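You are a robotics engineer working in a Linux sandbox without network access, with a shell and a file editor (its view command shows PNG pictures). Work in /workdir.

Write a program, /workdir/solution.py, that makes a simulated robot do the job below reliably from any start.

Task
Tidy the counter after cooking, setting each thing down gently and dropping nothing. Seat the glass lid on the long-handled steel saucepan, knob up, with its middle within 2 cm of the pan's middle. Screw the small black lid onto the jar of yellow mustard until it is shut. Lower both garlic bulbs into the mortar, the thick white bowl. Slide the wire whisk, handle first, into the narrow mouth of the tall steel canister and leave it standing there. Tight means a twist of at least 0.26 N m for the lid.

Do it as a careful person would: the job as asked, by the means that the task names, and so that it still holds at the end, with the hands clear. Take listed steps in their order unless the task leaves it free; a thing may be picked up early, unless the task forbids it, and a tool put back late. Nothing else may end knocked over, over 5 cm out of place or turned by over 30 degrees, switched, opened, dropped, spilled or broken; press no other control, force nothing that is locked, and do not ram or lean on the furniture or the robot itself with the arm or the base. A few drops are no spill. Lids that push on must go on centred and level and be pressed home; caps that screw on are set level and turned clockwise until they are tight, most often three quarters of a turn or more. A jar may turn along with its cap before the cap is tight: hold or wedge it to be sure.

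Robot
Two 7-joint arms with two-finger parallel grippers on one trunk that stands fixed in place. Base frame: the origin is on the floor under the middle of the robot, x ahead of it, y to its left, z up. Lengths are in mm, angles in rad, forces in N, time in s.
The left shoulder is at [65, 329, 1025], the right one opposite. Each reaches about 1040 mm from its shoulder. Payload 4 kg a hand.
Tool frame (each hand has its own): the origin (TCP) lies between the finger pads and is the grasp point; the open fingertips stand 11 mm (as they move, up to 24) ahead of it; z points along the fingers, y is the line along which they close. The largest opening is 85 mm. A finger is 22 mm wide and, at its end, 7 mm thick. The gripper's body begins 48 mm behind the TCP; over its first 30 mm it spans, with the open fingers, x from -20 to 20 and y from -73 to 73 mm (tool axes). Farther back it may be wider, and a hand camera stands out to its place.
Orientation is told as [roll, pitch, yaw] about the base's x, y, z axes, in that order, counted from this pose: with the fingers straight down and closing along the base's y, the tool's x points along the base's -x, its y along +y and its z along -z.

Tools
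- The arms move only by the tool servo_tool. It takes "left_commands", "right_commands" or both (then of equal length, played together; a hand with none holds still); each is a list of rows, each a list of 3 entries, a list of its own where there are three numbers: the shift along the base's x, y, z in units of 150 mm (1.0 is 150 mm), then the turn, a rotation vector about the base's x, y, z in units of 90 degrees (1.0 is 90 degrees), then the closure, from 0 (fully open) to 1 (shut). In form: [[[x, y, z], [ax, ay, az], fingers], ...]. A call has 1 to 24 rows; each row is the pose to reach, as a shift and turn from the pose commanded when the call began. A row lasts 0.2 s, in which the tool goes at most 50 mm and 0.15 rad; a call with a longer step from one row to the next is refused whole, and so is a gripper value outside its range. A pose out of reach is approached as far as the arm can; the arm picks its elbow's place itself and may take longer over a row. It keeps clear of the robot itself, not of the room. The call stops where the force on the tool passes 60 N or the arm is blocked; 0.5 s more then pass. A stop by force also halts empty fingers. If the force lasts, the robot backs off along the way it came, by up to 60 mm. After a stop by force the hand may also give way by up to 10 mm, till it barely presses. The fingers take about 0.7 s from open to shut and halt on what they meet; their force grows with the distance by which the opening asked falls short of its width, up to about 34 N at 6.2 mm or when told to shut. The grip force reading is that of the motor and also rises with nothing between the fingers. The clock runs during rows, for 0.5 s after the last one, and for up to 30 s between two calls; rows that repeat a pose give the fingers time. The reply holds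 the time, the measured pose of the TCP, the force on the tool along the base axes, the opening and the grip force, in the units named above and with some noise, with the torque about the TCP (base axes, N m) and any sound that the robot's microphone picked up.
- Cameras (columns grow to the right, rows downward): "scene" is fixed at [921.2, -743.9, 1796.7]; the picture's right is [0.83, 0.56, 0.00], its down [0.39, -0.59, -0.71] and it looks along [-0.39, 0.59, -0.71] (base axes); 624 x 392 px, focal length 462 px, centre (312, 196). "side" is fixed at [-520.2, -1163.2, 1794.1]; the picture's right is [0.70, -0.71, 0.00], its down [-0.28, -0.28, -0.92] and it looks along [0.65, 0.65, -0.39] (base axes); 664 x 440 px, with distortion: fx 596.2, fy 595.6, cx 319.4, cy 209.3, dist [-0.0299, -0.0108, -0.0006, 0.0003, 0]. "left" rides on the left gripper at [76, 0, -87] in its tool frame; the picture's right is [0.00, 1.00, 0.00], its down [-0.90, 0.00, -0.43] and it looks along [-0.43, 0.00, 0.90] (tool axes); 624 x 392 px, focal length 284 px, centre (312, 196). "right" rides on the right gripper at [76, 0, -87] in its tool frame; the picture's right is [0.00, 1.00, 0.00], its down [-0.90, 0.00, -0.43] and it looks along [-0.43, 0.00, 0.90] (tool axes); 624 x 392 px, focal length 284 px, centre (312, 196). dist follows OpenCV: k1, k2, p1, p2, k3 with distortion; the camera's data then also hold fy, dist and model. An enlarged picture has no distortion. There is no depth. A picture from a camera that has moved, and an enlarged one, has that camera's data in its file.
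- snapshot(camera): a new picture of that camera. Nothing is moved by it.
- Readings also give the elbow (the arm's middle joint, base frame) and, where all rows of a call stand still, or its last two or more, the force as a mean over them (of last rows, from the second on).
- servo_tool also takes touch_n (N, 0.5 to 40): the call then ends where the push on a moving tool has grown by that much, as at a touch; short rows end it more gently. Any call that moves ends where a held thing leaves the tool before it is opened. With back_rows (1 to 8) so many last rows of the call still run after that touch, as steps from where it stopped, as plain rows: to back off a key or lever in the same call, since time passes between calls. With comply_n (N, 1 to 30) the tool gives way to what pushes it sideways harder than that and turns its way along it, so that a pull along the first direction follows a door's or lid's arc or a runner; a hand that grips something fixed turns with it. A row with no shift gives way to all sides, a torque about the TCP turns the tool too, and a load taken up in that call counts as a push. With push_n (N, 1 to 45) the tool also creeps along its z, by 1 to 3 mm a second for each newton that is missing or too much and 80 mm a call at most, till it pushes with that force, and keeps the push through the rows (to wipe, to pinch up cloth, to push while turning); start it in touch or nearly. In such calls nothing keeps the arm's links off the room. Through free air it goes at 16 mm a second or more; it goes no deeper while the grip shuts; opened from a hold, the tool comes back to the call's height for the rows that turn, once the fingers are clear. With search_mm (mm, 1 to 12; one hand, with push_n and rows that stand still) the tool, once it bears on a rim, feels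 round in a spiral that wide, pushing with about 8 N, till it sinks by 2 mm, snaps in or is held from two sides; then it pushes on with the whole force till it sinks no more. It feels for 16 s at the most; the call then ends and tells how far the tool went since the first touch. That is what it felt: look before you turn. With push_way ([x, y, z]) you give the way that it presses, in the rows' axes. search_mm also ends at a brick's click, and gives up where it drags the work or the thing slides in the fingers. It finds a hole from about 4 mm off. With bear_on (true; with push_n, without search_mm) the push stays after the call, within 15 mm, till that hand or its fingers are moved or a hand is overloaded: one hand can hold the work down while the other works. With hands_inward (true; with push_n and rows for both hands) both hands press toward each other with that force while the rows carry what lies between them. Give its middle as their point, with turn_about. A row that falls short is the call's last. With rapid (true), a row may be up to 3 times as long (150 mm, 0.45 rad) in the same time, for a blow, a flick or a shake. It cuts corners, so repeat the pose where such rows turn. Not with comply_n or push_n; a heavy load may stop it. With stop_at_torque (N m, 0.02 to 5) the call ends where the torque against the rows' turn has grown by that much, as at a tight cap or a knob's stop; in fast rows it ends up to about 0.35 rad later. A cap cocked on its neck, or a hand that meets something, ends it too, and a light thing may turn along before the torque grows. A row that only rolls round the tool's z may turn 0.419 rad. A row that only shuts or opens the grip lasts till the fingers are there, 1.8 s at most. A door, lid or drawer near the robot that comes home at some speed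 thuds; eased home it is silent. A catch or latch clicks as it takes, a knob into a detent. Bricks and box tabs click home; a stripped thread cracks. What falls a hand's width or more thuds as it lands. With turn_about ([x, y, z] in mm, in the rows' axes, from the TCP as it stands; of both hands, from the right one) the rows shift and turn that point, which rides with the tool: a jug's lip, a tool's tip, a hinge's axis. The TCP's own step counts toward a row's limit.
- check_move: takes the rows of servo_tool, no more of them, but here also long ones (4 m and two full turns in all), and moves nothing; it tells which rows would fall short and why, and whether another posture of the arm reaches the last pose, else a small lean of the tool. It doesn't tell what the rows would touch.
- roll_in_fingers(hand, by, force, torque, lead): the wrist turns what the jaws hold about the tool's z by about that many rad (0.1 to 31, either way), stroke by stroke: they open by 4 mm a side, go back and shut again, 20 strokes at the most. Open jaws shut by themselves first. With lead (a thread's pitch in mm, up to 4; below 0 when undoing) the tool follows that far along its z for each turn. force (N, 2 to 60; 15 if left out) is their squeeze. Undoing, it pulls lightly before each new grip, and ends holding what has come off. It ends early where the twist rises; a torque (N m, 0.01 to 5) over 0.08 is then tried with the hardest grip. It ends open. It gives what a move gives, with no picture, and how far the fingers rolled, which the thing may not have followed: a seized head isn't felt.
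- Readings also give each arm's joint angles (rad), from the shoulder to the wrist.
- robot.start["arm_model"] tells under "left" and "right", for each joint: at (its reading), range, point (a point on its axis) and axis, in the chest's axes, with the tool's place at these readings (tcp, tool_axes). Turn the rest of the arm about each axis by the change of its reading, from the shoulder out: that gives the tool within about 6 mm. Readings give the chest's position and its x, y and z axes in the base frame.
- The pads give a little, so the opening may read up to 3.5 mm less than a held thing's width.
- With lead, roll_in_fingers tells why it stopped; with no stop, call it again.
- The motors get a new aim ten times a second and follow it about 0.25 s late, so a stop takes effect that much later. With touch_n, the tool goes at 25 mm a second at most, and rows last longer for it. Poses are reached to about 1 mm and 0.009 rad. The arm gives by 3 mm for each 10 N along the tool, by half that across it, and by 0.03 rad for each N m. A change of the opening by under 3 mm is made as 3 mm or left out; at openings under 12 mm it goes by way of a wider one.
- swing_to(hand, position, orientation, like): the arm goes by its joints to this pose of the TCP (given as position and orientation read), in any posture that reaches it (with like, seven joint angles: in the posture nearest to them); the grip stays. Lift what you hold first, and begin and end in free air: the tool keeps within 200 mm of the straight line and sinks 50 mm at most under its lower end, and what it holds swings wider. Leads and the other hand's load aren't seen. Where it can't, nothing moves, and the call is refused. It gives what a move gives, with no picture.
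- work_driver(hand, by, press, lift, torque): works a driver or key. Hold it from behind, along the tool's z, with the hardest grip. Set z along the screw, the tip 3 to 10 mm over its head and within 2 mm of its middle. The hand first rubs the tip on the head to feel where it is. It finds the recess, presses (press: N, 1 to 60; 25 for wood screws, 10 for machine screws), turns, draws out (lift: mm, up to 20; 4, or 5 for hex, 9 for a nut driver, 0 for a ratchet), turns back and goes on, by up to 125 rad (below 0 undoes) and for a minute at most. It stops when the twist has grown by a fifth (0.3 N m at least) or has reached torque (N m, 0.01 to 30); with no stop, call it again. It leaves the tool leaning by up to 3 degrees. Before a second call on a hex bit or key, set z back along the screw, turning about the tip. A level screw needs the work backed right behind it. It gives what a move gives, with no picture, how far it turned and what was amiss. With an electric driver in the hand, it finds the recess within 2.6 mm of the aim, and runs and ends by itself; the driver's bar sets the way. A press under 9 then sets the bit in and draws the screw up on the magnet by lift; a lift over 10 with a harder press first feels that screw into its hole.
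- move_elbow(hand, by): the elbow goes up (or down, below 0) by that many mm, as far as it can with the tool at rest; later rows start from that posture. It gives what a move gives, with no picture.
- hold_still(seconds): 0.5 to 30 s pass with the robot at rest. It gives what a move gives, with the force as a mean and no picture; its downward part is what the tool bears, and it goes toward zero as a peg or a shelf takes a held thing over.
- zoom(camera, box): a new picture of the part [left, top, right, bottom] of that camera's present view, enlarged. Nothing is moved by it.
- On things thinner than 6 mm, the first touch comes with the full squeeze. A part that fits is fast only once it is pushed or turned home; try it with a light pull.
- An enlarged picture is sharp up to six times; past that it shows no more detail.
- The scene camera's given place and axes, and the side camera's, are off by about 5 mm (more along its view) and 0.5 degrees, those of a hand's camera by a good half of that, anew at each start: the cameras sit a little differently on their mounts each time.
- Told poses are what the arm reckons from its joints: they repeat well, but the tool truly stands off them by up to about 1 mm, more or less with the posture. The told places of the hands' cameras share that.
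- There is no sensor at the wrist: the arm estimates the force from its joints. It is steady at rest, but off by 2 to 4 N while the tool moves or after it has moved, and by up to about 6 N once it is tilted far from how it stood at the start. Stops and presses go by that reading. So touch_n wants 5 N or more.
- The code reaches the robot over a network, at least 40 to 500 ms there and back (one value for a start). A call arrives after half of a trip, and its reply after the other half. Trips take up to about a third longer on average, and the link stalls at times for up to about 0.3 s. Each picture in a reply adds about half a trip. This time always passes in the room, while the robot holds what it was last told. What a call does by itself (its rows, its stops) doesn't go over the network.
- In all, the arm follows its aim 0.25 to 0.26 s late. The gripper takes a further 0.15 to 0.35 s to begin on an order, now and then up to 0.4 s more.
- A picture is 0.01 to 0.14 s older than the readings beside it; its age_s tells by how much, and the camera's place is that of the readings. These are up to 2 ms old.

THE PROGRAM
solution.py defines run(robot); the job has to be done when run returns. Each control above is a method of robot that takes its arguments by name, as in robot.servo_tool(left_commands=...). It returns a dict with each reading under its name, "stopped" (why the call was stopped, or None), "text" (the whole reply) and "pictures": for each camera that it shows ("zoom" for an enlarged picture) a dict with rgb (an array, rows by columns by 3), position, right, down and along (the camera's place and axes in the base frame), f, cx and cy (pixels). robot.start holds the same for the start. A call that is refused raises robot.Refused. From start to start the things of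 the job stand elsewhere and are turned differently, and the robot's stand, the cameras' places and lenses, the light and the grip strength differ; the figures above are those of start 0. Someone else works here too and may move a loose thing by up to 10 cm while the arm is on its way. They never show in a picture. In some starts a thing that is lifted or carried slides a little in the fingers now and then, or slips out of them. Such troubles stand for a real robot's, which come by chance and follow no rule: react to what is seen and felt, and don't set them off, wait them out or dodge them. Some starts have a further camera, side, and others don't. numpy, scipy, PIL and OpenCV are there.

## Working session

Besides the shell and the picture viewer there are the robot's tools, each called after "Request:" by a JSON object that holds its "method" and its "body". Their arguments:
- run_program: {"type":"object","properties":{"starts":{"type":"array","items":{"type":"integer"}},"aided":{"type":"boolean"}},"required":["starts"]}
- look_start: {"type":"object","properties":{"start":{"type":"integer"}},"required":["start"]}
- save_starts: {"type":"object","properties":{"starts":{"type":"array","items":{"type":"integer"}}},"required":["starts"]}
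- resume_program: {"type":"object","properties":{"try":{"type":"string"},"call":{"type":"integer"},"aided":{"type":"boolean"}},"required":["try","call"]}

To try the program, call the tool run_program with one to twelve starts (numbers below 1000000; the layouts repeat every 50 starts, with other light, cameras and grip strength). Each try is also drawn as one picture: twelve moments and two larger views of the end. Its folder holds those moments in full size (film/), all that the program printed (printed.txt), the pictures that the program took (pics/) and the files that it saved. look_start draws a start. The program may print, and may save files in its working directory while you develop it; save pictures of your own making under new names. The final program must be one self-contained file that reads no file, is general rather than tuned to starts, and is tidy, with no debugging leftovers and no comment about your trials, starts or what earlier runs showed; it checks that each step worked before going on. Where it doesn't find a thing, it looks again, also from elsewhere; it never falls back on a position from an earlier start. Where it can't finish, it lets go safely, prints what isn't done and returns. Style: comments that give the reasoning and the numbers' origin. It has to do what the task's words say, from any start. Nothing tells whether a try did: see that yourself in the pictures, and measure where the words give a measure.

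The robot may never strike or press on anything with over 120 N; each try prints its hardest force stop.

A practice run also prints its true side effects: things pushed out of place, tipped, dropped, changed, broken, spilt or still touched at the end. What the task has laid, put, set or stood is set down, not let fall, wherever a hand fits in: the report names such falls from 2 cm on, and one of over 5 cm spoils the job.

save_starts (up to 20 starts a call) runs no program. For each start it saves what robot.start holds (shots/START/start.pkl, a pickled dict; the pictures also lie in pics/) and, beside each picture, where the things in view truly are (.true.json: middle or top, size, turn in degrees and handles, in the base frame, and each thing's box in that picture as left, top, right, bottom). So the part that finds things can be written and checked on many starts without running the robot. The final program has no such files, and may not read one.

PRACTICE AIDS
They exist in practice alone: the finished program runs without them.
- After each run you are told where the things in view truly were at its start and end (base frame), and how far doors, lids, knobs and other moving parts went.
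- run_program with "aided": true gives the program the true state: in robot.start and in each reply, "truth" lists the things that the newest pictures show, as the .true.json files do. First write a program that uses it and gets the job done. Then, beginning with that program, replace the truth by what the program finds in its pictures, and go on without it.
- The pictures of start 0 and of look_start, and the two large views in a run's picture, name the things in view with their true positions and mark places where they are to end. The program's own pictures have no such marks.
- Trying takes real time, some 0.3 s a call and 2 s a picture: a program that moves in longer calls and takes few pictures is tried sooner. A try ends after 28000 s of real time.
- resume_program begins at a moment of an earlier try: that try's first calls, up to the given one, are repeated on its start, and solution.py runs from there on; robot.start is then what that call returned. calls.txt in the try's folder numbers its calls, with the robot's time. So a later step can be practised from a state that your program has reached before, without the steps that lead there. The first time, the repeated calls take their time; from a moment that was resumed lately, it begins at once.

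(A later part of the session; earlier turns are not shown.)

```bash
cd /workdir && cat src/g_steps.py
```

```text
# ---------------------------------------------------------------- the steps

def grips(arm, point, ahead, tilts, best_tilt, cost=0.0):
    """Ways to grip a round thing, as (cost, arm, pose); the cost is in mm of room given up for it."""
    straight = bearing(point - arm.shoulder)
    return [(cost + 0.05 * abs(aside) + 0.12 * abs(tilt - best_tilt), arm,
             pose_at(point, straight + aside, tilt, held=ahead * Z))
            for aside in range(-100, 101, 10) for tilt in tilts]


def viewpoint(arm, target, direction, distance, height):
    """A pose that has the camera look at a target toward about this direction."""
    camera = target - distance * heading(direction) + height * Z
    # The picture is wide enough for the hand to point past the target.
    poses = [pose_at(camera, direction + np.clip(bearing(camera - arm.shoulder) - direction, -aside, aside), 52,
                     held=CAMERA) for aside in (0, 10, 20, 30)]
    return next((pose for pose in poses if arm.reaches(pose)), arm.within_reach(poses[-1]))


def covered(cover, rise):
    """The model for a vessel that has its cover on."""
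    return lambda views, places, slack: cover(views, above(places, rise), slack)


def either(*models):
    return lambda *arguments: np.max([model(*arguments) for model in models], 0)


def seat_glass_lid(kitchen):
    lid, pan, left, right = kitchen.lid, kitchen.pan, kitchen.left, kitchen.right
    kitchen.need(pan)
    if lid.place is None:    # a failed attempt may have left it on the pan
        lid.place = above(pan.place, LID_RISE)
        kitchen.inspect(lid)

    def over_pan(height, held):
        return plumb(above(pan.place, LID_RISE + height), bearing(pan.place - left.shoulder), held)

    def options(place):
        # The lid stays level only if the tilt is kept, so that has to reach the pan too, with some
        # to spare. Past 46 the pads' corners would meet the glass.
        tilts = [tilt for tilt in range(30, 46, 4)
                 if left.reaches(shifted(over_pan(130, (12 * Z, Z @ attitude(0, tilt))), 50 * X))]
        return grips(left, above(place, KNOB_HEIGHT), 12, tilts + [46], 34)

    kitchen.pick(lid, options, 66, 2 * KNOB_RADIUS)
    # The lid hides the pan from the hand that carries it, so the other hand watches from the side.
    for _ in range(5):
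        right.engaged = False
        kitchen.travel(left, left.within_reach(over_pan(60, left.held)))
        kitchen.travel(right, viewpoint(right, pan.place, 60, 260, 380))
        right.engaged = True
        if not kitchen.has_moved(pan, right):
            break
    else:
        raise Trouble("the saucepan does not stay in its place")
    pan.model = either(like_pan, covered(like_lid, LID_RISE))
    kitchen.weigh_up(left, like_band, kitchen.views(left, right, loads=False))
    if not -10 < kitchen.set_down(left, over_pan(0, left.held)) < 18:
        raise Trouble("the glass lid did not come to rest on the saucepan")
    kitchen.release(left, 25, (backed(left.pose, 100) - left.pose)[:3])
    score, place = lid.refine(kitchen.views(left), above(pan.place, LID_RISE))
    right.engaged = False
    if score < SURE or apart(place, pan.place) > 10:    # half of what the task allows
        raise Trouble("the glass lid is not seated")
    kitchen.forget(lid)
    pan.model = covered(like_lid, LID_RISE)
    pan.shape += [(radius, LID_RISE + height, bore) for radius, height, bore in lid.shape]


def garlic_grips(kitchen, destination):
    """Ways to grip a bulb, preferring the arm that needs to stretch less at the destination."""
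    def options(place):
        # With the bulb's middle 14 ahead of the TCP, the fingertips stay 6 above the counter.
        return [option for arm in kitchen.arms if apart(arm.shoulder, destination) < 1000
                for option in grips(arm, above(place, GARLIC_MIDDLE), 14, range(0, 56, 5), 30,
                                    0.05 * max(apart(arm.shoulder, destination) - 780, 0))]
    return options


HOLD_TILT, HOLD_HEIGHT, HOLD_OPENING = 75, 42, 80    # so the holding hand is 10 clear of the counter
STROKE = 41    # half a stroke of the screwing hand; within it the two hands stay 10 apart


def jar_hold(place, azimuth):
    return pose_at(above(place, HOLD_HEIGHT), azimuth, HOLD_TILT, held=8 * Z)


def plan_hold(kitchen, loose):
    """From where to hold the jar, and where to slide it for the left hand, which reaches only so far
    when it points straight down. The loose things may be moved aside for that. Tells the azimuth,
    that shift and the hand's way as points, or None."""
    jar, left, right = kitchen.jar, kitchen.left, kitchen.right
    fixed = kitchen.posts(jar, kitchen.cap, *loose)
    waiting = np.array([[*above(kitchen.spare, 400), 80, 0, COUNTER]])    # the left hand, with the black lid
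    hand = np.concatenate(hand_parts(HOLD_OPENING))
    screwing = np.concatenate([radius * spokes(24) + height * Z for radius, height in ((47, 79), (52, 92), (72, 122))])
    spots = []
    for shift in grid(np.arange(-240, 97, 12.0), np.arange(-96, 241, 12.0), [0]):
        spot = jar.place + shift
        if spot[0] > kitchen.edge + 60 and left.reaches(pose_at(above(spot, 150), 0, 0)):
            track = np.concatenate([jar.outline(place) for place in np.linspace(jar.place, spot, 6)[1:]] + [spot + screwing])
            room = min(gap(track, fixed), 10)
            if room > 2:
                spots.append((0.04 * np.linalg.norm(shift) - room, shift, track))
    plans = []
    for cost, shift, track in sorted(spots, key=lambda spot: spot[0])[:12]:
        for azimuth in range(-20, 71, 5):
            hold = jar_hold(jar.place, azimuth)
            poses = [backed(hold, 100), backed(hold, 50), *np.linspace(hold, shifted(hold, shift), 4)]
            if all(right.reaches(pose) and apart(backed(pose, right.HAND), left.shoulder) > 180 for pose in poses):
                way = np.concatenate([in_room(hand, pose) for pose in poses])
                room = min(gap(way, np.concatenate([fixed, waiting])), 14)
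                way = np.concatenate([way, track])
                rooms = np.array([gap(way, thing.posts(thing.place)) for thing in loose])
                in_the_way = rooms < 7    # moving a thing aside is worth 10 mm of room
                if room > 4:
                    plans.append((cost + 0.03 * abs(azimuth - 25) + 10 * in_the_way.sum()
                                  - rooms[~in_the_way].min(initial=room), azimuth, shift, way))
    return min(plans, key=lambda plan: plan[0])[1:] if plans else None


def shift_bulb(kitchen, bulb, way):
    """Move a bulb out of the holding hand's way, to where the glass lid lay."""
    others = kitchen.posts(bulb)

    def merit(spot):    # the fingers need 55 round the bulb's middle
        room = (np.hypot(*(others[:, :2] - spot[:2]).T) - others[:, 3]).min()
        return min(gap(way, bulb.posts(spot)), 30) + 2 * min(room, 55) - 0.05 * apart(spot, kitchen.spare)

    spot = max((spot for spot in kitchen.spare + grid(*[np.arange(-60, 61, 15.0)] * 2, [0])
                if spot[0] > kitchen.edge + 60 and apart(spot, kitchen.spare) < 70), key=merit)
    arm = kitchen.pick(bulb, garlic_grips(kitchen, spot), 68, 2 * GARLIC_RADIUS)
    pose = kitchen.best_grip(bulb, grips(arm, above(spot, GARLIC_MIDDLE), 14, range(0, 56, 5), arm.pose[4]), 68)[1]
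    kitchen.travel(arm, shifted(pose, 40 * Z))
    kitchen.set_down(arm, pose)
    kitchen.release(arm, 16, (backed(pose, 100) - pose)[:3])
    bulb.place = spot
    kitchen.has_moved(bulb, arm)


WIRE_GRIP = 212.0    # from the butt: the wires are 36 wide there and stay out of the canister


def whisk_grip(place, station, tilt, lean=0.0):
    """The pose that grips the lying whisk this far from its butt, with the tips 3 clear of the counter."""
    butt, way = lying(place)
    return pose_at(np.array([*(butt + station * way)[:2], COUNTER + 21]), place[3], tilt, lean,
                   held=(10 if station > HANDLE_LENGTH else 13) * Z)


def shift_whisk(kitchen, way):
    """Take the whisk by its handle and lay it nearby, out of a hand's way and with room to grip its wires."""
    whisk, right = kitchen.whisk, kitchen.right
    before, hand = whisk.place, np.concatenate(hand_parts(62))[::4]

    def options(place):    # with less tilt, the wires would be out of the picture
        return [(0.05 * abs(station - 130) + 0.12 * abs(tilt - 35), right, whisk_grip(place, station, tilt))
                for station in (90, 110, 130, 150) for tilt in range(25, 51, 5)]

    def laying(place):
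        return pose_at(lying(place)[0], place[3], right.taken_at[4], held=right.held[0])

    def merit(place):
        poses = [laying(place)] + [backed(whisk_grip(place, WIRE_GRIP, 10), distance) for distance in (0, 50, 100)]
        if lying(place)[0][0] < kitchen.edge + 15 or not all(right.reaches(pose) for pose in poses):
            return -np.inf
        points = np.concatenate([in_room(hand, pose) for pose in poses] + [whisk.outline(place)])
        return min(gap(points, others), gap(way[::4], whisk.posts(place)), 20) - 0.02 * np.linalg.norm(place - before)

    kitchen.pick(whisk, options, 44, 16)
    others = kitchen.posts()
    spot = max(before + grid(np.arange(-120, 61, 20), np.arange(-160, 161, 20), [0], np.arange(-60, 61, 15)), key=merit)
    if merit(spot) < 0:
        raise Trouble("there is no room to lay the whisk aside")
    pose = laying(spot)
    kitchen.travel(right, shifted(pose, 40 * Z))
    kitchen.set_down(right, pose)
    kitchen.release(right, 24, 60 * Z)
    whisk.place = spot


def close_jar(kitchen):
    jar, cap, left, right = kitchen.jar, kitchen.cap, kitchen.left, kitchen.right
    if kitchen.spare is None:
        raise Trouble("no bare place on the counter is known")
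    views = kitchen.views(kitchen.inspect(jar))
    is_on = cap.place is None and cap.refine(views, above(jar.place, CAP_RISE))[0] > SURE
    if not is_on:
        kitchen.need(cap)
    for _ in range(5):
        bulbs, whisk = ([thing for thing in things if thing.place is not None] for things in (kitchen.bulbs, [kitchen.whisk]))
        plan = plan_hold(kitchen, bulbs) or plan_hold(kitchen, bulbs + whisk)
        if not plan:
            raise Trouble("there is no room to hold the jar")
        azimuth, shift, way = plan
        if whisk and gap(way, whisk[0].posts(whisk[0].place)) < 2:
            shift_whisk(kitchen, way)
        elif in_the_way := [bulb for bulb in bulbs if gap(way, bulb.posts(bulb.place)) < 7]:
            shift_bulb(kitchen, in_the_way[0], way)
        else:
            break
    else:
        raise Trouble("the way to the jar does not get clear")
    planned = jar.place
    kitchen.park(right)
    right.swing(STAGE, wrist=-0.8)
    right.engaged = True
    # The black lid lies where the holding hand comes in, so it is picked up first. With the TCP
    # 23 up, the closed fingertips end 1.5 above the counter.
    if not is_on:
        kitchen.pick(cap, lambda place: grips(left, above(place, 23), 0, [0], 0), 68, 2 * CAP_RADIUS)
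    waiting = kitchen.lifted(left, pose_at(kitchen.spare, 45, 0), 20)
    kitchen.travel(left, waiting)
    left.engaged = True

    def options(place):
        if apart(place, planned) > 12:
            raise Trouble("the jar has been moved")
        return [(0, right, jar_hold(place, azimuth))]

    kitchen.grip(jar, options, HOLD_OPENING, 2 * JAR_RADIUS)
    home = right.pose
    gripped = in_room(in_tool(planned, home) * [1, 0, 1], home)    # the fingers have centred it
    try:
        right.move(shifted(home, shift), speed=10)
        # From so low down, an error in height would pass for one in distance, so both are fitted.
        # That and the earlier look from above are each good to about 1.
        views, expected = kitchen.views(right), gripped + (right.pose - home)[:3]
        seen, _ = climb(lambda tried, slack: jar.model(views, tried, slack), expected, [2, 2, 2], 0.25)
        jar.place = np.array([*(seen + expected)[:2] / 2, COUNTER])
        high = left.within_reach(pose_at(above(jar.place, CAP_RISE + 110), azimuth + STROKE, 0))
        waiting[2] = high[2]
        left.move(waiting)
        left.move(high)
        if is_on:
            left.open_to(68)
        else:
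            seat_cap(kitchen, azimuth)
        screw_on(kitchen, azimuth)
    finally:    # whatever came of it, the jar goes back to its place
        with contextlib.suppress(Trouble):
            left.move(left.within_reach(shifted(left.pose, (COUNTER + CAP_RISE + 110 - left.pose[2]) * Z)))
            left.move(np.array([*waiting[:2], left.pose[2], *waiting[3:]]))
        right.move(home, speed=10)
        jar.place = np.array([*gripped[:2], COUNTER])
        kitchen.release(right, 20, (backed(home, 80) - home)[:3])
    kitchen.forget(cap)
    jar.model, left.engaged = covered(like_cap, CAP_RISE - THREAD), False
    kitchen.park(right)


def seat_cap(kitchen, azimuth):
    """Put the black lid over the jar's neck and let go of it there."""
    jar, left, right = kitchen.jar, kitchen.left, kitchen.right

    def over_jar(offset):
        return plumb(above(jar.place, CAP_RISE) + offset, azimuth + STROKE, left.held)

    for height in (24, 17):    # the second look has it in the best part of the picture
        left.move(over_jar(height * Z))
        kitchen.weigh_up(left, like_cap_outline, kitchen.views(right, loads=False))
    # It drops over the lip only within 1.2 of the middle, and else stands on it, 6.5 higher. The
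    # picture doesn't give its height well enough to tell which, so it is first set on the lip on
    # purpose. Then the spiral of a sunflower's seeds tries the nearest places first.
    jar.model, rests = either(like_jar, covered(like_cap, CAP_RISE)), []
    for offset in [4 * heading(azimuth + 90)] + [np.sqrt(seed) * heading(137.5 * seed) for seed in range(30)]:
        left.move(over_jar(offset + 14 * Z))
        rests.append(left.feel(over_jar(offset - 8 * Z), 20))
        if rests[-1] < np.median(rests[:-1] or 0) - 4:
            break
        left.move(over_jar(offset + 14 * Z))
    else:
        raise Trouble("the black lid does not go over the jar's neck")
    jar.place = np.array([*in_room(left.held[0], left.pose)[:2], COUNTER])    # as this arm reckons it
    kitchen.release(left, 14, 0 * Z)
    left.engaged = True


def screw_on(kitchen, azimuth):
    """Turn the black lid, which sits on the neck, until it is shut and tight."""
    jar, left, right = kitchen.jar, kitchen.left, kitchen.right

    def twist(way, strokes, torque):
        """Tells after how many rad the twist rose to the torque (N m), or None if it did not."""
        height, rolled = COUNTER + CAP_RISE + 23, 0.0
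        for _ in range(strokes):
            # One stroke a call keeps the hands apart: it begins at one end of their range and
            # leaves 12 degrees at the other for the last, hard turn.
            left.move(pose_at([*jar.place[:2], height], azimuth + way * STROKE, 0))
            reply = left.call("roll_in_fingers", hand=left.name, by=way * float(np.radians(2 * STROKE - 12)),
                              force=30, torque=torque, lead=way * PITCH)
            height, rolled = max(left.pose[2], COUNTER + CAP_RISE + 23 - THREAD), rolled + reply["fingers rolled"]
            left.open_to(72)
            if reply["stopped"]:
                return rolled if "twist" in reply["stopped"] else None
        return None

    for _ in range(3):
        rolled = twist(+1, 8, 0.42)    # that leaves the 0.26 N m asked for even if the estimate is a third off
        left.move(left.within_reach(shifted(left.pose, 45 * Z)))
        if kitchen.cap.refine(kitchen.views(right), above(jar.place, CAP_RISE - THREAD))[0] < LIKELY:
            raise Trouble("the black lid is not on the jar")
        if rolled is not None:
            if rolled > 3.0:    # the thread is 4.4 rad long
                return
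            twist(-1, 4, 0.8)    # tight too early: it may be cocked, so it starts afresh
    raise Trouble("the black lid does not get tight")


def release_pose(kitchen, arm, middle, inside):
    """The pose at which a bulb is let go lowest in the mortar, given the offsets of those inside."""
    mortar = kitchen.mortar
    hand = np.concatenate(hand_parts(2 * GARLIC_RADIUS + 10))[::2]
    posts = kitchen.posts()
    posts = posts[np.hypot(*(posts[:, :2] - mortar.place[:2]).T) < 330]
    floor, choices = MORTAR_FLOOR + GARLIC_MIDDLE, []
    for aside, tilt, along, across in grid([-16, 0, 16], range(20, 61, 5), range(-26, 27, 4), [-14, 0, 14]):
        azimuth = bearing(mortar.place - arm.shoulder) + aside
        offset = along * heading(azimuth) + across * heading(azimuth + 90)
        if np.linalg.norm(offset) > 27:    # the flat of the floor ends there
            continue
        pose = pose_at(above(mortar.place + offset, floor), azimuth, tilt, held=middle)
        if not arm.reaches(pose) or not arm.reaches(shifted(pose, 75 * Z - 15 * heading(azimuth))):
            continue
        on_top = max([np.sqrt(max(46 ** 2 - apart(offset, other) ** 2, 0)) for other in inside], default=0)
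        fall = max(on_top, 3 - headroom(in_room(hand, pose), posts, 3))
        # The first bulb goes to the far side, which leaves the near one to the second.
        choices.append((fall + 0.02 * abs(aside) + 0.05 * abs(tilt - arm.pose[4]) - (0 if inside else 0.5 * along),
                        shifted(pose, fall * Z)))
    if not choices:
        raise Trouble("the mortar is out of reach")
    return min(choices, key=lambda choice: choice[0])[1]


def bulbs_inside(kitchen):
    """Look into the mortar; tells the offsets from its middle of the bulbs that lie in it."""
    views = kitchen.views(kitchen.inspect(kitchen.mortar))
    floor, found = above(kitchen.mortar.place, MORTAR_FLOOR), []
    for score, place in best_first(kitchen.bulbs[0].refine(views, floor + 22 * spoke) for spoke in spokes(8)):
        if score > 0.3 and apart(place, floor) < 42 and all(apart(place - floor, other) > 30 for other in found):
            found.append(place - floor)
    return found


def lower_bulb(kitchen, bulb, inside):
    mortar, middle = kitchen.mortar, 14 * Z
    arm = kitchen.pick(bulb, garlic_grips(kitchen, mortar.place), 68, 2 * GARLIC_RADIUS)
    for _ in range(5):
        pose = release_pose(kitchen, arm, middle, inside)
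        # From just before the rim, the camera sees past the bulb in the hand into the mortar.
        before = pose_at(above(mortar.place, 135) - 85 * heading(pose[3]), *pose[3:], held=middle)
        kitchen.travel(arm, kitchen.lifted(arm, before, 15))
        if not kitchen.has_moved(mortar, arm, by=8) and not kitchen.has_moved(mortar, arm, by=3):
            break
    else:
        raise Trouble("the mortar does not stay in its place")
    pose = release_pose(kitchen, arm, middle, inside)
    arm.move(arm.within_reach(kitchen.lifted(arm, shifted(pose, 40 * Z), 40)))
    arm.move(shifted(pose, 35 * Z), speed=15)
    arm.feel(shifted(pose, -4 * Z), 10)
    kitchen.release(arm, 8, 50 * Z)


def stow_garlic(kitchen):
    while len(inside := bulbs_inside(kitchen)) < 2:
        bulb = max(kitchen.bulbs, key=lambda bulb: bulb.place is not None)
        lower_bulb(kitchen, bulb, inside)
    kitchen.forget(*kitchen.bulbs)


def whisk_stands(kitchen):
    """Whether the whisk's wires stand out of the canister's mouth."""
    canister, left = kitchen.canister, kitchen.left
    kitchen.travel(left, viewpoint(left, canister.place, -60, 240, 450))
    view, = kitchen.views(left)
    # Level lines across the wires meet five to nine thin dark strokes; the background has two at most.
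    across = np.arange(-45, 45, 0.5)[:, None] * unit(np.cross(Z, canister.place - view.position))
    lines = above(canister.place, np.arange(205.0, 246, 5)[:, None, None]) + across
    light = sample(view.stuff("light"), view.pixels(lines))[..., 0]
    return np.median([len(find_peaks(-line, prominence=0.05, width=(0, 10))[0]) for line in light]) >= 3


def over_canister(kitchen, height, held):
    """The pose that has the whisk plumb, with its butt this high over the canister's foot."""
    place, arm = kitchen.canister.place, kitchen.right
    for azimuth in range(20, 80, 5):    # it is too near the shoulder to be faced squarely
        pose = plumb(place, azimuth, held)
        if np.linalg.norm(backed(pose, arm.HAND)[:3] - arm.shoulder) > 440:
            break
    return shifted(pose, height * Z)


def wire_grips(kitchen, place):
    """Ways to grip the lying whisk by its wires; the hand may lean away from a neighbour."""
    butt, way = lying(place)
    hand = np.concatenate(hand_parts(36))

    def clears_counter(pose):
        # The more it is tilted now, the lower the wrist hangs when the whisk stands. A sponge is 32 high.
        points = in_room(hand, over_canister(kitchen, 0, (in_tool(butt, pose), way @ attitude(*pose[3:]))))
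        return ((points[:, 2] > COUNTER + 45) | (points[:, 0] < kitchen.edge - 30)).all()

    return [(0.12 * abs(tilt - 10) + 0.3 * abs(lean), kitchen.right, whisk_grip(place, WIRE_GRIP, tilt, lean))
            for tilt in range(-30, 41, 5) if clears_counter(whisk_grip(place, WIRE_GRIP, tilt))
            for lean in range(-16, 17, 8)]


def insert_whisk(kitchen):
    canister, left, right = kitchen.canister, kitchen.left, kitchen.right

    def goes_in():
        """Tries the last 50 to the mouth and the way down; comes back if anything is amiss."""
        hover = over_canister(kitchen, CANISTER_HEIGHT + 20, right.held)
        right.move(hover)
        with contextlib.suppress(Trouble):
            if not (right.feel(shifted(hover, -50 * Z), 0, step=3) or kitchen.has_moved(canister, left, loads=False)):
                right.move(shifted(hover, (10 - CANISTER_HEIGHT) * Z), speed=12)
                if right.feel(shifted(hover, (-35 - CANISTER_HEIGHT) * Z), 30) < 35:
                    return True
        right.move(hover, speed=12)    # straight up, or the canister would come along
        return False

    try:
        kitchen.best_grip(kitchen.whisk, wire_grips(kitchen, kitchen.whisk.place), 62, least=6)
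    except Trouble:
        shift_whisk(kitchen, np.empty((0, 3)))
    kitchen.pick(kitchen.whisk, lambda place: wire_grips(kitchen, place), 62, 36)
    # The pads reach only 15 past its middle, and from over the canister it could fall off the
    # counter. So the hold is checked low down, and again before the hand swings it upright.
    for pose in (right.pose, right.within_reach(kitchen.lifted(right, right.pose, NUDGE))):
        right.move(pose)
        if whisk_slide(kitchen.views(right, loads=False), right.pose, right.held) > 10:
            raise Trouble("the whisk has slid toward the fingertips")
    for attempt in range(6):
        kitchen.need(canister)
        left.engaged, views = False, []
        kitchen.travel(right, over_canister(kitchen, CANISTER_HEIGHT + 30, right.held))
        # Its own camera sees only the wires. The other one sees the handle, from three sides,
        # since from one of them it may be lost against the toaster's steel.
        for direction in np.array([-34, -58, -82]) + 6 * (attempt % 3 - 1) * (attempt > 0):
            kitchen.travel(left, viewpoint(left, canister.place, direction, 240, 450))
            views += kitchen.views(left, loads=False)
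        left.engaged = True
        kitchen.weigh_up(right, like_handle, views)
        off = apart(in_room(right.held[0], right.pose), canister.place)    # a long way is measured anew
        if not kitchen.has_moved(canister, left, loads=False) and off < 25 and goes_in():
            break
    else:
        raise Trouble("the whisk does not go into the canister")
    kitchen.release(right, 85, (backed(right.pose, 80) - right.pose)[:3])
    left.engaged, right.engaged = False, True


def sheathe_whisk(kitchen):
    kitchen.need(kitchen.canister)
    if kitchen.whisk.place is not None:
        insert_whisk(kitchen)
    shape, kitchen.canister.shape = kitchen.canister.shape, kitchen.canister.shape + [(70, WHISK_LENGTH + 10, 0)]
    if not whisk_stands(kitchen):
        kitchen.canister.shape = shape
        raise Trouble("the whisk is not seen in the canister")
    kitchen.right.engaged = False


TRIES = 8    # a thing may slip out of the fingers several times in a row
STEPS = ((seat_glass_lid, "the glass lid is not on the saucepan"),
         (close_jar, "the mustard jar is not shut"),
         (stow_garlic, "the garlic is not all in the mortar"),
         (sheathe_whisk, "the whisk does not stand in the canister"))


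def run(robot):
    kitchen, surveys, undone = Kitchen(robot), 0, []
    for arm in kitchen.arms:    # the starting posture is close to a joint's limit
        arm.swing(arm.home)
    fresh = False
    for step, failure in STEPS:
        for _ in range(TRIES):
            try:
                if not fresh:
                    kitchen.survey(surveys)
                    surveys, fresh = surveys + 1, True
                step(kitchen)
                break
            except Trouble as trouble:
                print(f"Trying again: {trouble}.")
                fresh = False
                for arm in kitchen.arms:
                    kitchen.let_go(arm)
        else:
            undone.append(failure)
    for arm in kitchen.arms:
        kitchen.let_go(arm)
    print("Not done: " + "; ".join(undone) + "." if undone else "All done.")
```

```bash
cd /workdir && cat src/f_world.py
```

```text
# ---------------------------------------------------------------- the counter and what is on it

# Seen from near, the things score about 0.8, and look-alikes seldom 0.6.
CERTAIN, SURE, LIKELY = 0.72, 0.6, 0.42
NUDGE = 105.0    # how far someone else may have moved a thing
STAGE = pose_at([600, -200, 1265], 15, 92)    # where the right wrist changes between bent down and bent up


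def best_first(fits):
    return sorted(fits, key=lambda fit: -fit[0])


class Thing:
    """A round thing. Its shape is a stack of upright tubes, as (radius, height of the top, bore)."""

    def __init__(self, name, model, *shape):
        self.name, self.model, self.shape = name, model, list(shape)
        self.place = None     # unknown, or in a hand
        self.score = 0.0      # in the last look
        self.ruled_out = []   # where it seemed to be from afar, but was not

    def posts(self, place):
        """Its tubes as rows of x, y, top, radius, bore, bottom."""
        bottoms = [0] + [height for _, height, _ in self.shape]
        return np.array([[*above(place, height), radius, bore, place[2] + bottom]
                         for (radius, height, bore), bottom in zip(self.shape, bottoms)])

    def stance(self, place):
        """Its foot and its axis."""
        return place, Z

    def outline(self, place):
        posts = self.posts(place)
        rings = (posts[:, None, :3] + posts[:, 3, None, None] * spokes(16)).reshape(-1, 3)
        return np.concatenate([rings, rings * [1, 1, 0] + place[2] * Z])

    def guesses(self, views, low, high):
        return grid(np.arange(low[0], high[0], 4.0), np.arange(low[1], high[1], 4.0), [COUNTER])

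    def refine(self, views, guess):
        """The best fit within some 15 mm of a guess, as (score, place)."""
        steps = [4, 4, 0, 1.6][:len(guess)]
        place, _ = climb(lambda tried, slack: self.model(views, tried, slack), guess, steps, 0.3)
        return float(self.model(views, place[None], 3.0)[0]), place

    def search(self, views, low, high, count):
        """The best fits within a rectangle, the best first."""
        places, found = self.guesses(views, low, high), []
        scores = np.concatenate([self.model(views, part, 4.0 if part.shape[1] == 3 else 7.0)
                                 for part in np.array_split(places, len(places) // 4000 + 1)])
        for _ in range(count):
            peak = places[np.argmax(scores)]
            scores[np.linalg.norm(places - peak, axis=1) < 30] = -1
            found.append(self.refine(views, peak))
        return best_first(found)


class Whisk(Thing):
    def posts(self, place):
        butt, way = lying(place)
        stations = np.linspace(9, WHISK_LENGTH - 22, 14)
        radii = np.interp(stations, [HANDLE_LENGTH, 190, 262], [HANDLE_RADIUS + 2, 12, 28])
        return np.array([[*(butt + station * way + radius * Z), radius, 0, COUNTER]
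                         for station, radius in zip(stations, radii)])

    def stance(self, place):
        return lying(place)

    def guesses(self, views, low, high):
        return whisk_guesses(views, np.subtract(low, 40), np.add(high, 40))

    # Views from afar disagree by more than a wire is thick, so each is fitted by itself.

    def refine(self, views, guess):
        fits = best_first(Thing.refine(self, [view], guess) for view in views)[:3]
        return float(np.mean([score for score, _ in fits])), fits[0][1]

    def search(self, views, low, high, count):
        return best_first(self.refine(views, place) for view in views
                          for _, place in Thing.search(self, [view], low, high, 3))[:count]


class Toaster(Thing):
    def posts(self, place):
        # 268 by 176, with the lever standing 30 out toward the robot.
        corners = grid(np.linspace(-90, 90, 4), [-43, 43], [TOASTER_HEIGHT])
        body = [[*(place + corner), 50, 0, COUNTER] for corner in corners]
        return np.array(body + [[*(place + [-145, 0, 160]), 22, 0, COUNTER]])


def gap(points, posts):
    """The least distance between any of the points and any of the posts; below 0 if one is inside."""
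    points = points[points[:, 2] < posts[:, 2].max(initial=0) + 40]
    off_axis = np.hypot(points[:, None, 0] - posts[:, 0], points[:, None, 1] - posts[:, 1])
    beside = np.maximum(off_axis - posts[:, 3], np.where(posts[:, 4] > 0, posts[:, 4] - off_axis, -np.inf))
    over = np.maximum(points[:, None, 2] - posts[:, 2], posts[:, 5] - points[:, None, 2])
    return float(np.where((beside > 0) & (over > 0), np.hypot(beside, over), np.maximum(beside, over)).min(initial=40))


def headroom(points, posts, margin):
    """How far the points are above all posts that come within a margin of them, and the counter."""
    off_axis = np.hypot(points[:, None, 0] - posts[:, 0], points[:, None, 1] - posts[:, 1])
    near = (off_axis < posts[:, 3] + margin) & (off_axis > posts[:, 4] - margin)
    return float((points[:, 2] - np.where(near, posts[:, 2], COUNTER).max(1, initial=COUNTER)).min())


class Kitchen:
    """The two arms, and where the things were last seen."""

    def __init__(self, robot):
        self.robot, readings = robot, dict(robot.start)
        self.arms = self.left, self.right = Arm(robot, readings, "left", 1), Arm(robot, readings, "right", -1)
        self.lid = Thing("glass lid", like_lid, (LID_RADIUS, 22, 0), (60, 34, 0), (KNOB_RADIUS, 58, 0))
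        self.pan = Thing("saucepan", like_pan, (PAN_RADIUS, PAN_HEIGHT, 0))
        self.cap = Thing("black lid", like_cap, (CAP_RADIUS, CAP_HEIGHT, 0))
        self.jar = Thing("jar", like_jar, (JAR_RADIUS, 66, 0), (CAP_RADIUS, JAR_HEIGHT + 6, 0))
        self.bulbs = [Thing("garlic", like_garlic, (GARLIC_RADIUS, 30, 0), (13, 44, 0)) for _ in range(2)]
        self.mortar = Thing("mortar", like_mortar, (57, 22, 0), (65, 50, 55), (MORTAR_RADIUS, MORTAR_HEIGHT, MORTAR_BORE))
        self.whisk = Whisk("whisk", like_whisk)
        self.canister = Thing("canister", like_canister, (CANISTER_RADIUS, CANISTER_HEIGHT, 0))
        self.toaster = Toaster("toaster", like_toaster)
        # The plainest to see come first, since a later one may not overlap them.
        self.things = [self.toaster, self.lid, self.pan, self.canister, self.cap, self.jar, self.mortar,
                       self.whisk, *self.bulbs]
        self.edge = None     # of the counter, toward the robot
        self.spare = None    # a place that is known to be bare counter: where the glass lid lay

    def posts(self, *without):
        standing = [thing for thing in self.things if thing.place is not None and thing not in without]
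        return np.concatenate([thing.posts(thing.place) for thing in standing] + [np.empty((0, 6))])

    def forget(self, *stowed):
        self.things = [thing for thing in self.things if thing not in stowed]

    def possible(self, thing, place):
        """Whether a thing can be there: on the counter, and not in the place of another."""
        own, others = thing.posts(place), self.posts(thing)
        between = np.hypot(own[:, None, 0] - others[:, 0], own[:, None, 1] - others[:, 1])
        return place[0] > self.edge - 15 and (between > own[:, None, 3] + others[:, 3] - 16).all()

    # ---- looking

    def pictures(self, *arms):
        self.left.call("hold_still", seconds=0.5)    # the arm settles by up to 3 mm after a move
        return [self.left.call("snapshot", camera=arm.name)["pictures"][arm.name] for arm in arms]

    def hidden(self, loads=True):
        return [part for arm in self.arms for part in arm.parts() + [in_room(arm.load, arm.pose)] * loads]

    def views(self, *arms, loads=True):
        return [View(picture, self.hidden(loads), arm.fix) for arm, picture in zip(arms, self.pictures(*arms))]

    def look(self, arm, at, loads):
        """Take a picture, measure one thing in it, and note any other that has been moved."""
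        views = self.views(arm, loads=loads)
        for thing in self.things:
            if thing.place is not None:
                thing.score, place = self.track(thing, views, thing is at)
                if thing.score > LIKELY and thing is at or thing.score > CERTAIN and apart(place, thing.place) > 8:
                    thing.place = place

    def track(self, thing, views, thorough):
        """The best fit for a thing at or about its last place, as (score, place)."""
        # From afar or from the side, heights and distances are too easily mixed up.
        views = [view for view in views if view.sight(thing.outline(thing.place)) > 0.3
                 and apart(view.position, thing.place) < min(1.8 * (view.position[2] - COUNTER), 450)]
        if not views:
            return 0.0, thing.place
        near = thing.refine(views, thing.place)
        if near[0] > SURE and not thorough:
            return near
        fits = thing.search(views, thing.place[:2] - NUDGE - 15, thing.place[:2] + NUDGE + 15, 3)
        return next(((score, place) for score, place in fits if score > max(SURE, near[0] + 0.1)
                     and apart(place, thing.place) < NUDGE + 20 and self.possible(thing, place)), near)

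    def has_moved(self, thing, arm, by=7.0, loads=True):
        """Look at a thing from where a hand is; tells whether it is elsewhere than thought."""
        before = thing.place
        for _ in range(2):    # it may be half hidden while someone moves it
            self.look(arm, thing, loads)
            if thing.score > LIKELY:
                return apart(thing.place, before) > by
        thing.ruled_out.append(before)
        thing.place = None
        raise Trouble(f"the {thing.name} is not where it seemed to be")

    def survey(self, attempt):
        """Find all things from four places above the counter, other ones at each attempt."""
        x, tilt, aside = ((520, 45, 0), (570, 42, 60), (480, 49, -50))[attempt % 3]
        shots = {arm: [] for arm in self.arms}
        for arm, stations in ((self.left, ((280, 0), (40, -10))), (self.right, ((-140, 10), (-380, 0)))):
            for y, azimuth in stations:
                self.travel(arm, pose_at([x, y + aside, 1290], azimuth, tilt))
                shots[arm].append((*self.pictures(arm), arm.pose, self.hidden()))
            if not arm.fix.any():
                self.calibrate(arm, shots[arm])
        views = [View(picture, hidden, arm.fix) for arm in self.arms for picture, _, hidden in shots[arm]]
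        self.edge = self.edge or front_edge(views)
        last_places = [thing.place for thing in self.things]
        for thing in self.things:
            thing.place = None
        for thing, last_place in zip(self.things, last_places):
            # Past 440 from the edge stand the crock and the kitchen roll; no hand goes there.
            fits = thing.search(views, (self.edge - 15, -650), (self.edge + 440, 520), 6)
            if last_place is not None:    # where it was seen before, less proof will do
                score, place = thing.refine(views, last_place)
                fits = best_first(fits + [(score + 0.12, place)])
            thing.score, thing.place = next(
                (fit for fit in fits if fit[0] > 0.3 and self.possible(thing, fit[1])
                 and (fit[0] > SURE or all(apart(fit[1], place) > 25 for place in thing.ruled_out))), (0.0, None))
        for thing in [thing for thing in self.things if 0 < thing.score < SURE and thing is not self.toaster]:
            with contextlib.suppress(Trouble):
                self.inspect(thing)
        if self.spare is None:
            self.spare = self.lid.place

    def calibrate(self, arm, shots):
        # In the mean of several pictures the background fades and the fingers stay.
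        picture, pose, _ = shots[0]
        mean = dict(picture, position=in_tool(np.array(picture["position"]), pose),
                    rgb=np.mean([self.robot.start["pictures"][arm.name]["rgb"]] + [shot[0]["rgb"] for shot in shots], 0))
        for axis in ("right", "down", "along"):
            mean[axis] = np.array(picture[axis]) @ attitude(*pose[3:])
        arm.fix = camera_fix(mean, arm.opening)

    def need(self, *things):
        for thing in things:
            if thing.place is None:
                raise Trouble(f"the {thing.name} is not to be seen")

    def inspect(self, thing):
        """Have a close look at a thing with the nearer hand, until it is seen at rest."""
        self.need(thing)
        arm = min(self.arms, key=lambda arm: apart(arm.shoulder, thing.place))
        top = thing.outline(thing.place)
        target = np.array([*thing.place[:2], top[:, 2].max()])
        poses = [pose_at(target, bearing(target - arm.shoulder), tilt, held=140 * Z) for tilt in range(25, 60, 5)]
        poses = [self.lifted(arm, pose, 25) for pose in poses]
        self.travel(arm, arm.within_reach(next((pose for pose in poses if arm.reaches(pose)), poses[-1])))
        for _ in range(6):
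            if not self.has_moved(thing, arm):
                break
        return arm

    def weigh_up(self, arm, model, views):
        """Measure how a hand's load hangs, for it may have slid in the fingers."""
        score, held = hanging(model, views, arm.pose, arm.held)
        if score < 0.25:
            raise Trouble(f"the {arm.name} hand's load does not hang as it should")
        arm.held = held

    # ---- moving

    def lifted(self, arm, pose, margin):
        """The pose, raised till the hand and its load are 15 above all that is within a margin."""
        body = np.concatenate(hand_parts(arm.opening) + [arm.load])
        return shifted(pose, max(15 - headroom(in_room(body, pose), self.posts(), margin), 0) * Z)

    def travel(self, arm, goal):
        """Go up, over and down to a pose, high enough even if something is moved meanwhile."""
        for other in self.arms:
            if other is not arm and not other.engaged and goal is not arm.home:
                self.park(other)
        if arm.wound_up and not arm.engaged and goal is not arm.home:
            self.park(arm)
            arm.swing(arm.home)
        start = arm.pose
        if np.abs(goal - start).max() < 12:
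            return arm.move(goal)
        path = np.array([self.lifted(arm, pose, NUDGE) for pose in np.linspace(start, goal, 13)])
        for first in range(len(path)):    # no dips between the high places
            for last in range(first + 2, len(path)):
                span = path[first:last + 1, 2]
                span[:] = np.maximum(span, np.linspace(span[0], span[-1], len(span)))
        path = [arm.within_reach(pose) for pose in path]
        return arm.follow(eased(start, path[0], speed=30) + eased(*path) + eased(path[-1], goal, speed=30))

    def park(self, arm):
        if np.abs(arm.pose - arm.home).max() < 8:
            return
        if arm.reading("joint angles")[5] < 0:    # a wrist that is bent upward has to swing back
            self.travel(arm, STAGE if arm is self.right else arm.home)
            arm.swing(arm.home)
        else:
            self.travel(arm, arm.home)
        arm.open_to(85)

    def best_grip(self, thing, options, opening, least=2):
        """Of (cost, arm, pose), the one with the most room on the way in; 14 mm are enough."""
        hand, posts = np.concatenate(hand_parts(opening)), self.posts(thing)
        best, choice = -np.inf, None
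        for cost, arm, pose in sorted(options, key=lambda option: option[0]):
            if 14 - cost <= best:
                break
            if arm.reaches(pose) and arm.reaches(backed(pose, 100)):
                swept = np.concatenate([in_room(hand, backed(pose, distance)) for distance in (0, 33, 66, 100)])
                room = min(gap(swept, posts), 14)
                if room > least and swept[:, 2].min() > COUNTER + 2 and room - cost > best:
                    best, choice = room - cost, (arm, pose)
        if not choice:
            raise Trouble(f"there is no room to grip the {thing.name}")
        return choice

    def grip(self, thing, options, opening, width):
        """Close a hand on a thing and tell which. options gives the ways to grip it at a place."""
        def aimed_anew():
            changes = [(np.abs(other - pose)[3:].sum(), by, other) for _, by, other in options(thing.place)]
            return self.best_grip(thing, [change for change in changes if change[1] is arm and change[0] < 18], opening)[1]

        self.need(thing)
        for tolerance in range(7, 25, 3):    # it grows, for the two looks may disagree about a thing at rest
            arm, pose = self.best_grip(thing, options(thing.place), opening)
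            self.travel(arm, backed(pose, 100))
            arm.open_to(opening)
            if self.has_moved(thing, arm, by=tolerance + 3):
                continue
            pose = aimed_anew()
            arm.move(backed(pose, 50))
            if self.has_moved(thing, arm, by=tolerance):
                arm.move(backed(pose, 100))
                continue
            pose = aimed_anew()
            arm.move(backed(pose, 35))
            if arm.feel(pose, 3, step=4) > 4:
                arm.move(backed(pose, 100))
                raise Trouble(f"the hand met something on its way to the {thing.name}")
            arm.open_to(0)
            if abs(arm.opening - width) > 8:
                arm.open_to(opening)
                arm.move(backed(pose, 100))
                raise Trouble(f"the fingers did not close on the {thing.name}")
            arm.engaged = True
            return arm
        raise Trouble(f"the {thing.name} does not stay in its place")

    def pick(self, thing, options, opening, width):
        """Grip a thing and lift it clear of the counter; tells with which arm."""
        arm = self.grip(thing, options, opening, width)
        foot, axis = thing.stance(thing.place)
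        pose = arm.taken_at = arm.pose
        # The closing fingers have pushed it into their middle.
        arm.held = in_tool(foot, pose) * [1, 0, 1], axis @ attitude(*pose[3:])
        arm.load, thing.place = in_tool(thing.outline(thing.place), pose), None
        arm.move(shifted(pose, 20 * Z), speed=10)
        return arm

    def set_down(self, arm, pose):
        """Lower the load from above a pose at which it should just rest; tells how much higher it did."""
        arm.move(shifted(pose, 22 * Z))
        return arm.feel(shifted(pose, -12 * Z), 17) - 12

    def release(self, arm, by, away):
        """Open the fingers by so much, and withdraw by this shift."""
        arm.open_to(arm.opening + by)
        arm.load, arm.taken_at, arm.engaged = np.empty((0, 3)), None, False
        arm.move(arm.within_reach(shifted(arm.pose, away)))

    def let_go(self, arm):
        """Whatever the hand was doing: put back what it carries, open it and take it out of the way."""
        arm.call("hold_still", seconds=0.5)
        if arm.taken_at is not None and arm.opening > 10:
            with contextlib.suppress(Trouble):    # this first frees it from whatever it may touch
                arm.move(arm.within_reach(shifted(arm.pose, 15 * Z)))
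            with contextlib.suppress(Trouble):
                self.travel(arm, shifted(arm.taken_at, 40 * Z))
            with contextlib.suppress(Trouble):
                arm.feel(shifted(arm.pose, (arm.taken_at[2] - 12 - arm.pose[2]) * Z), 17)
        with contextlib.suppress(Trouble):
            if arm.closure == 1:
                self.release(arm, 16, (backed(arm.pose, 50) - arm.pose)[:3])
        arm.load, arm.taken_at, arm.engaged = np.empty((0, 3)), None, False
        with contextlib.suppress(Trouble):
            self.park(arm)
```

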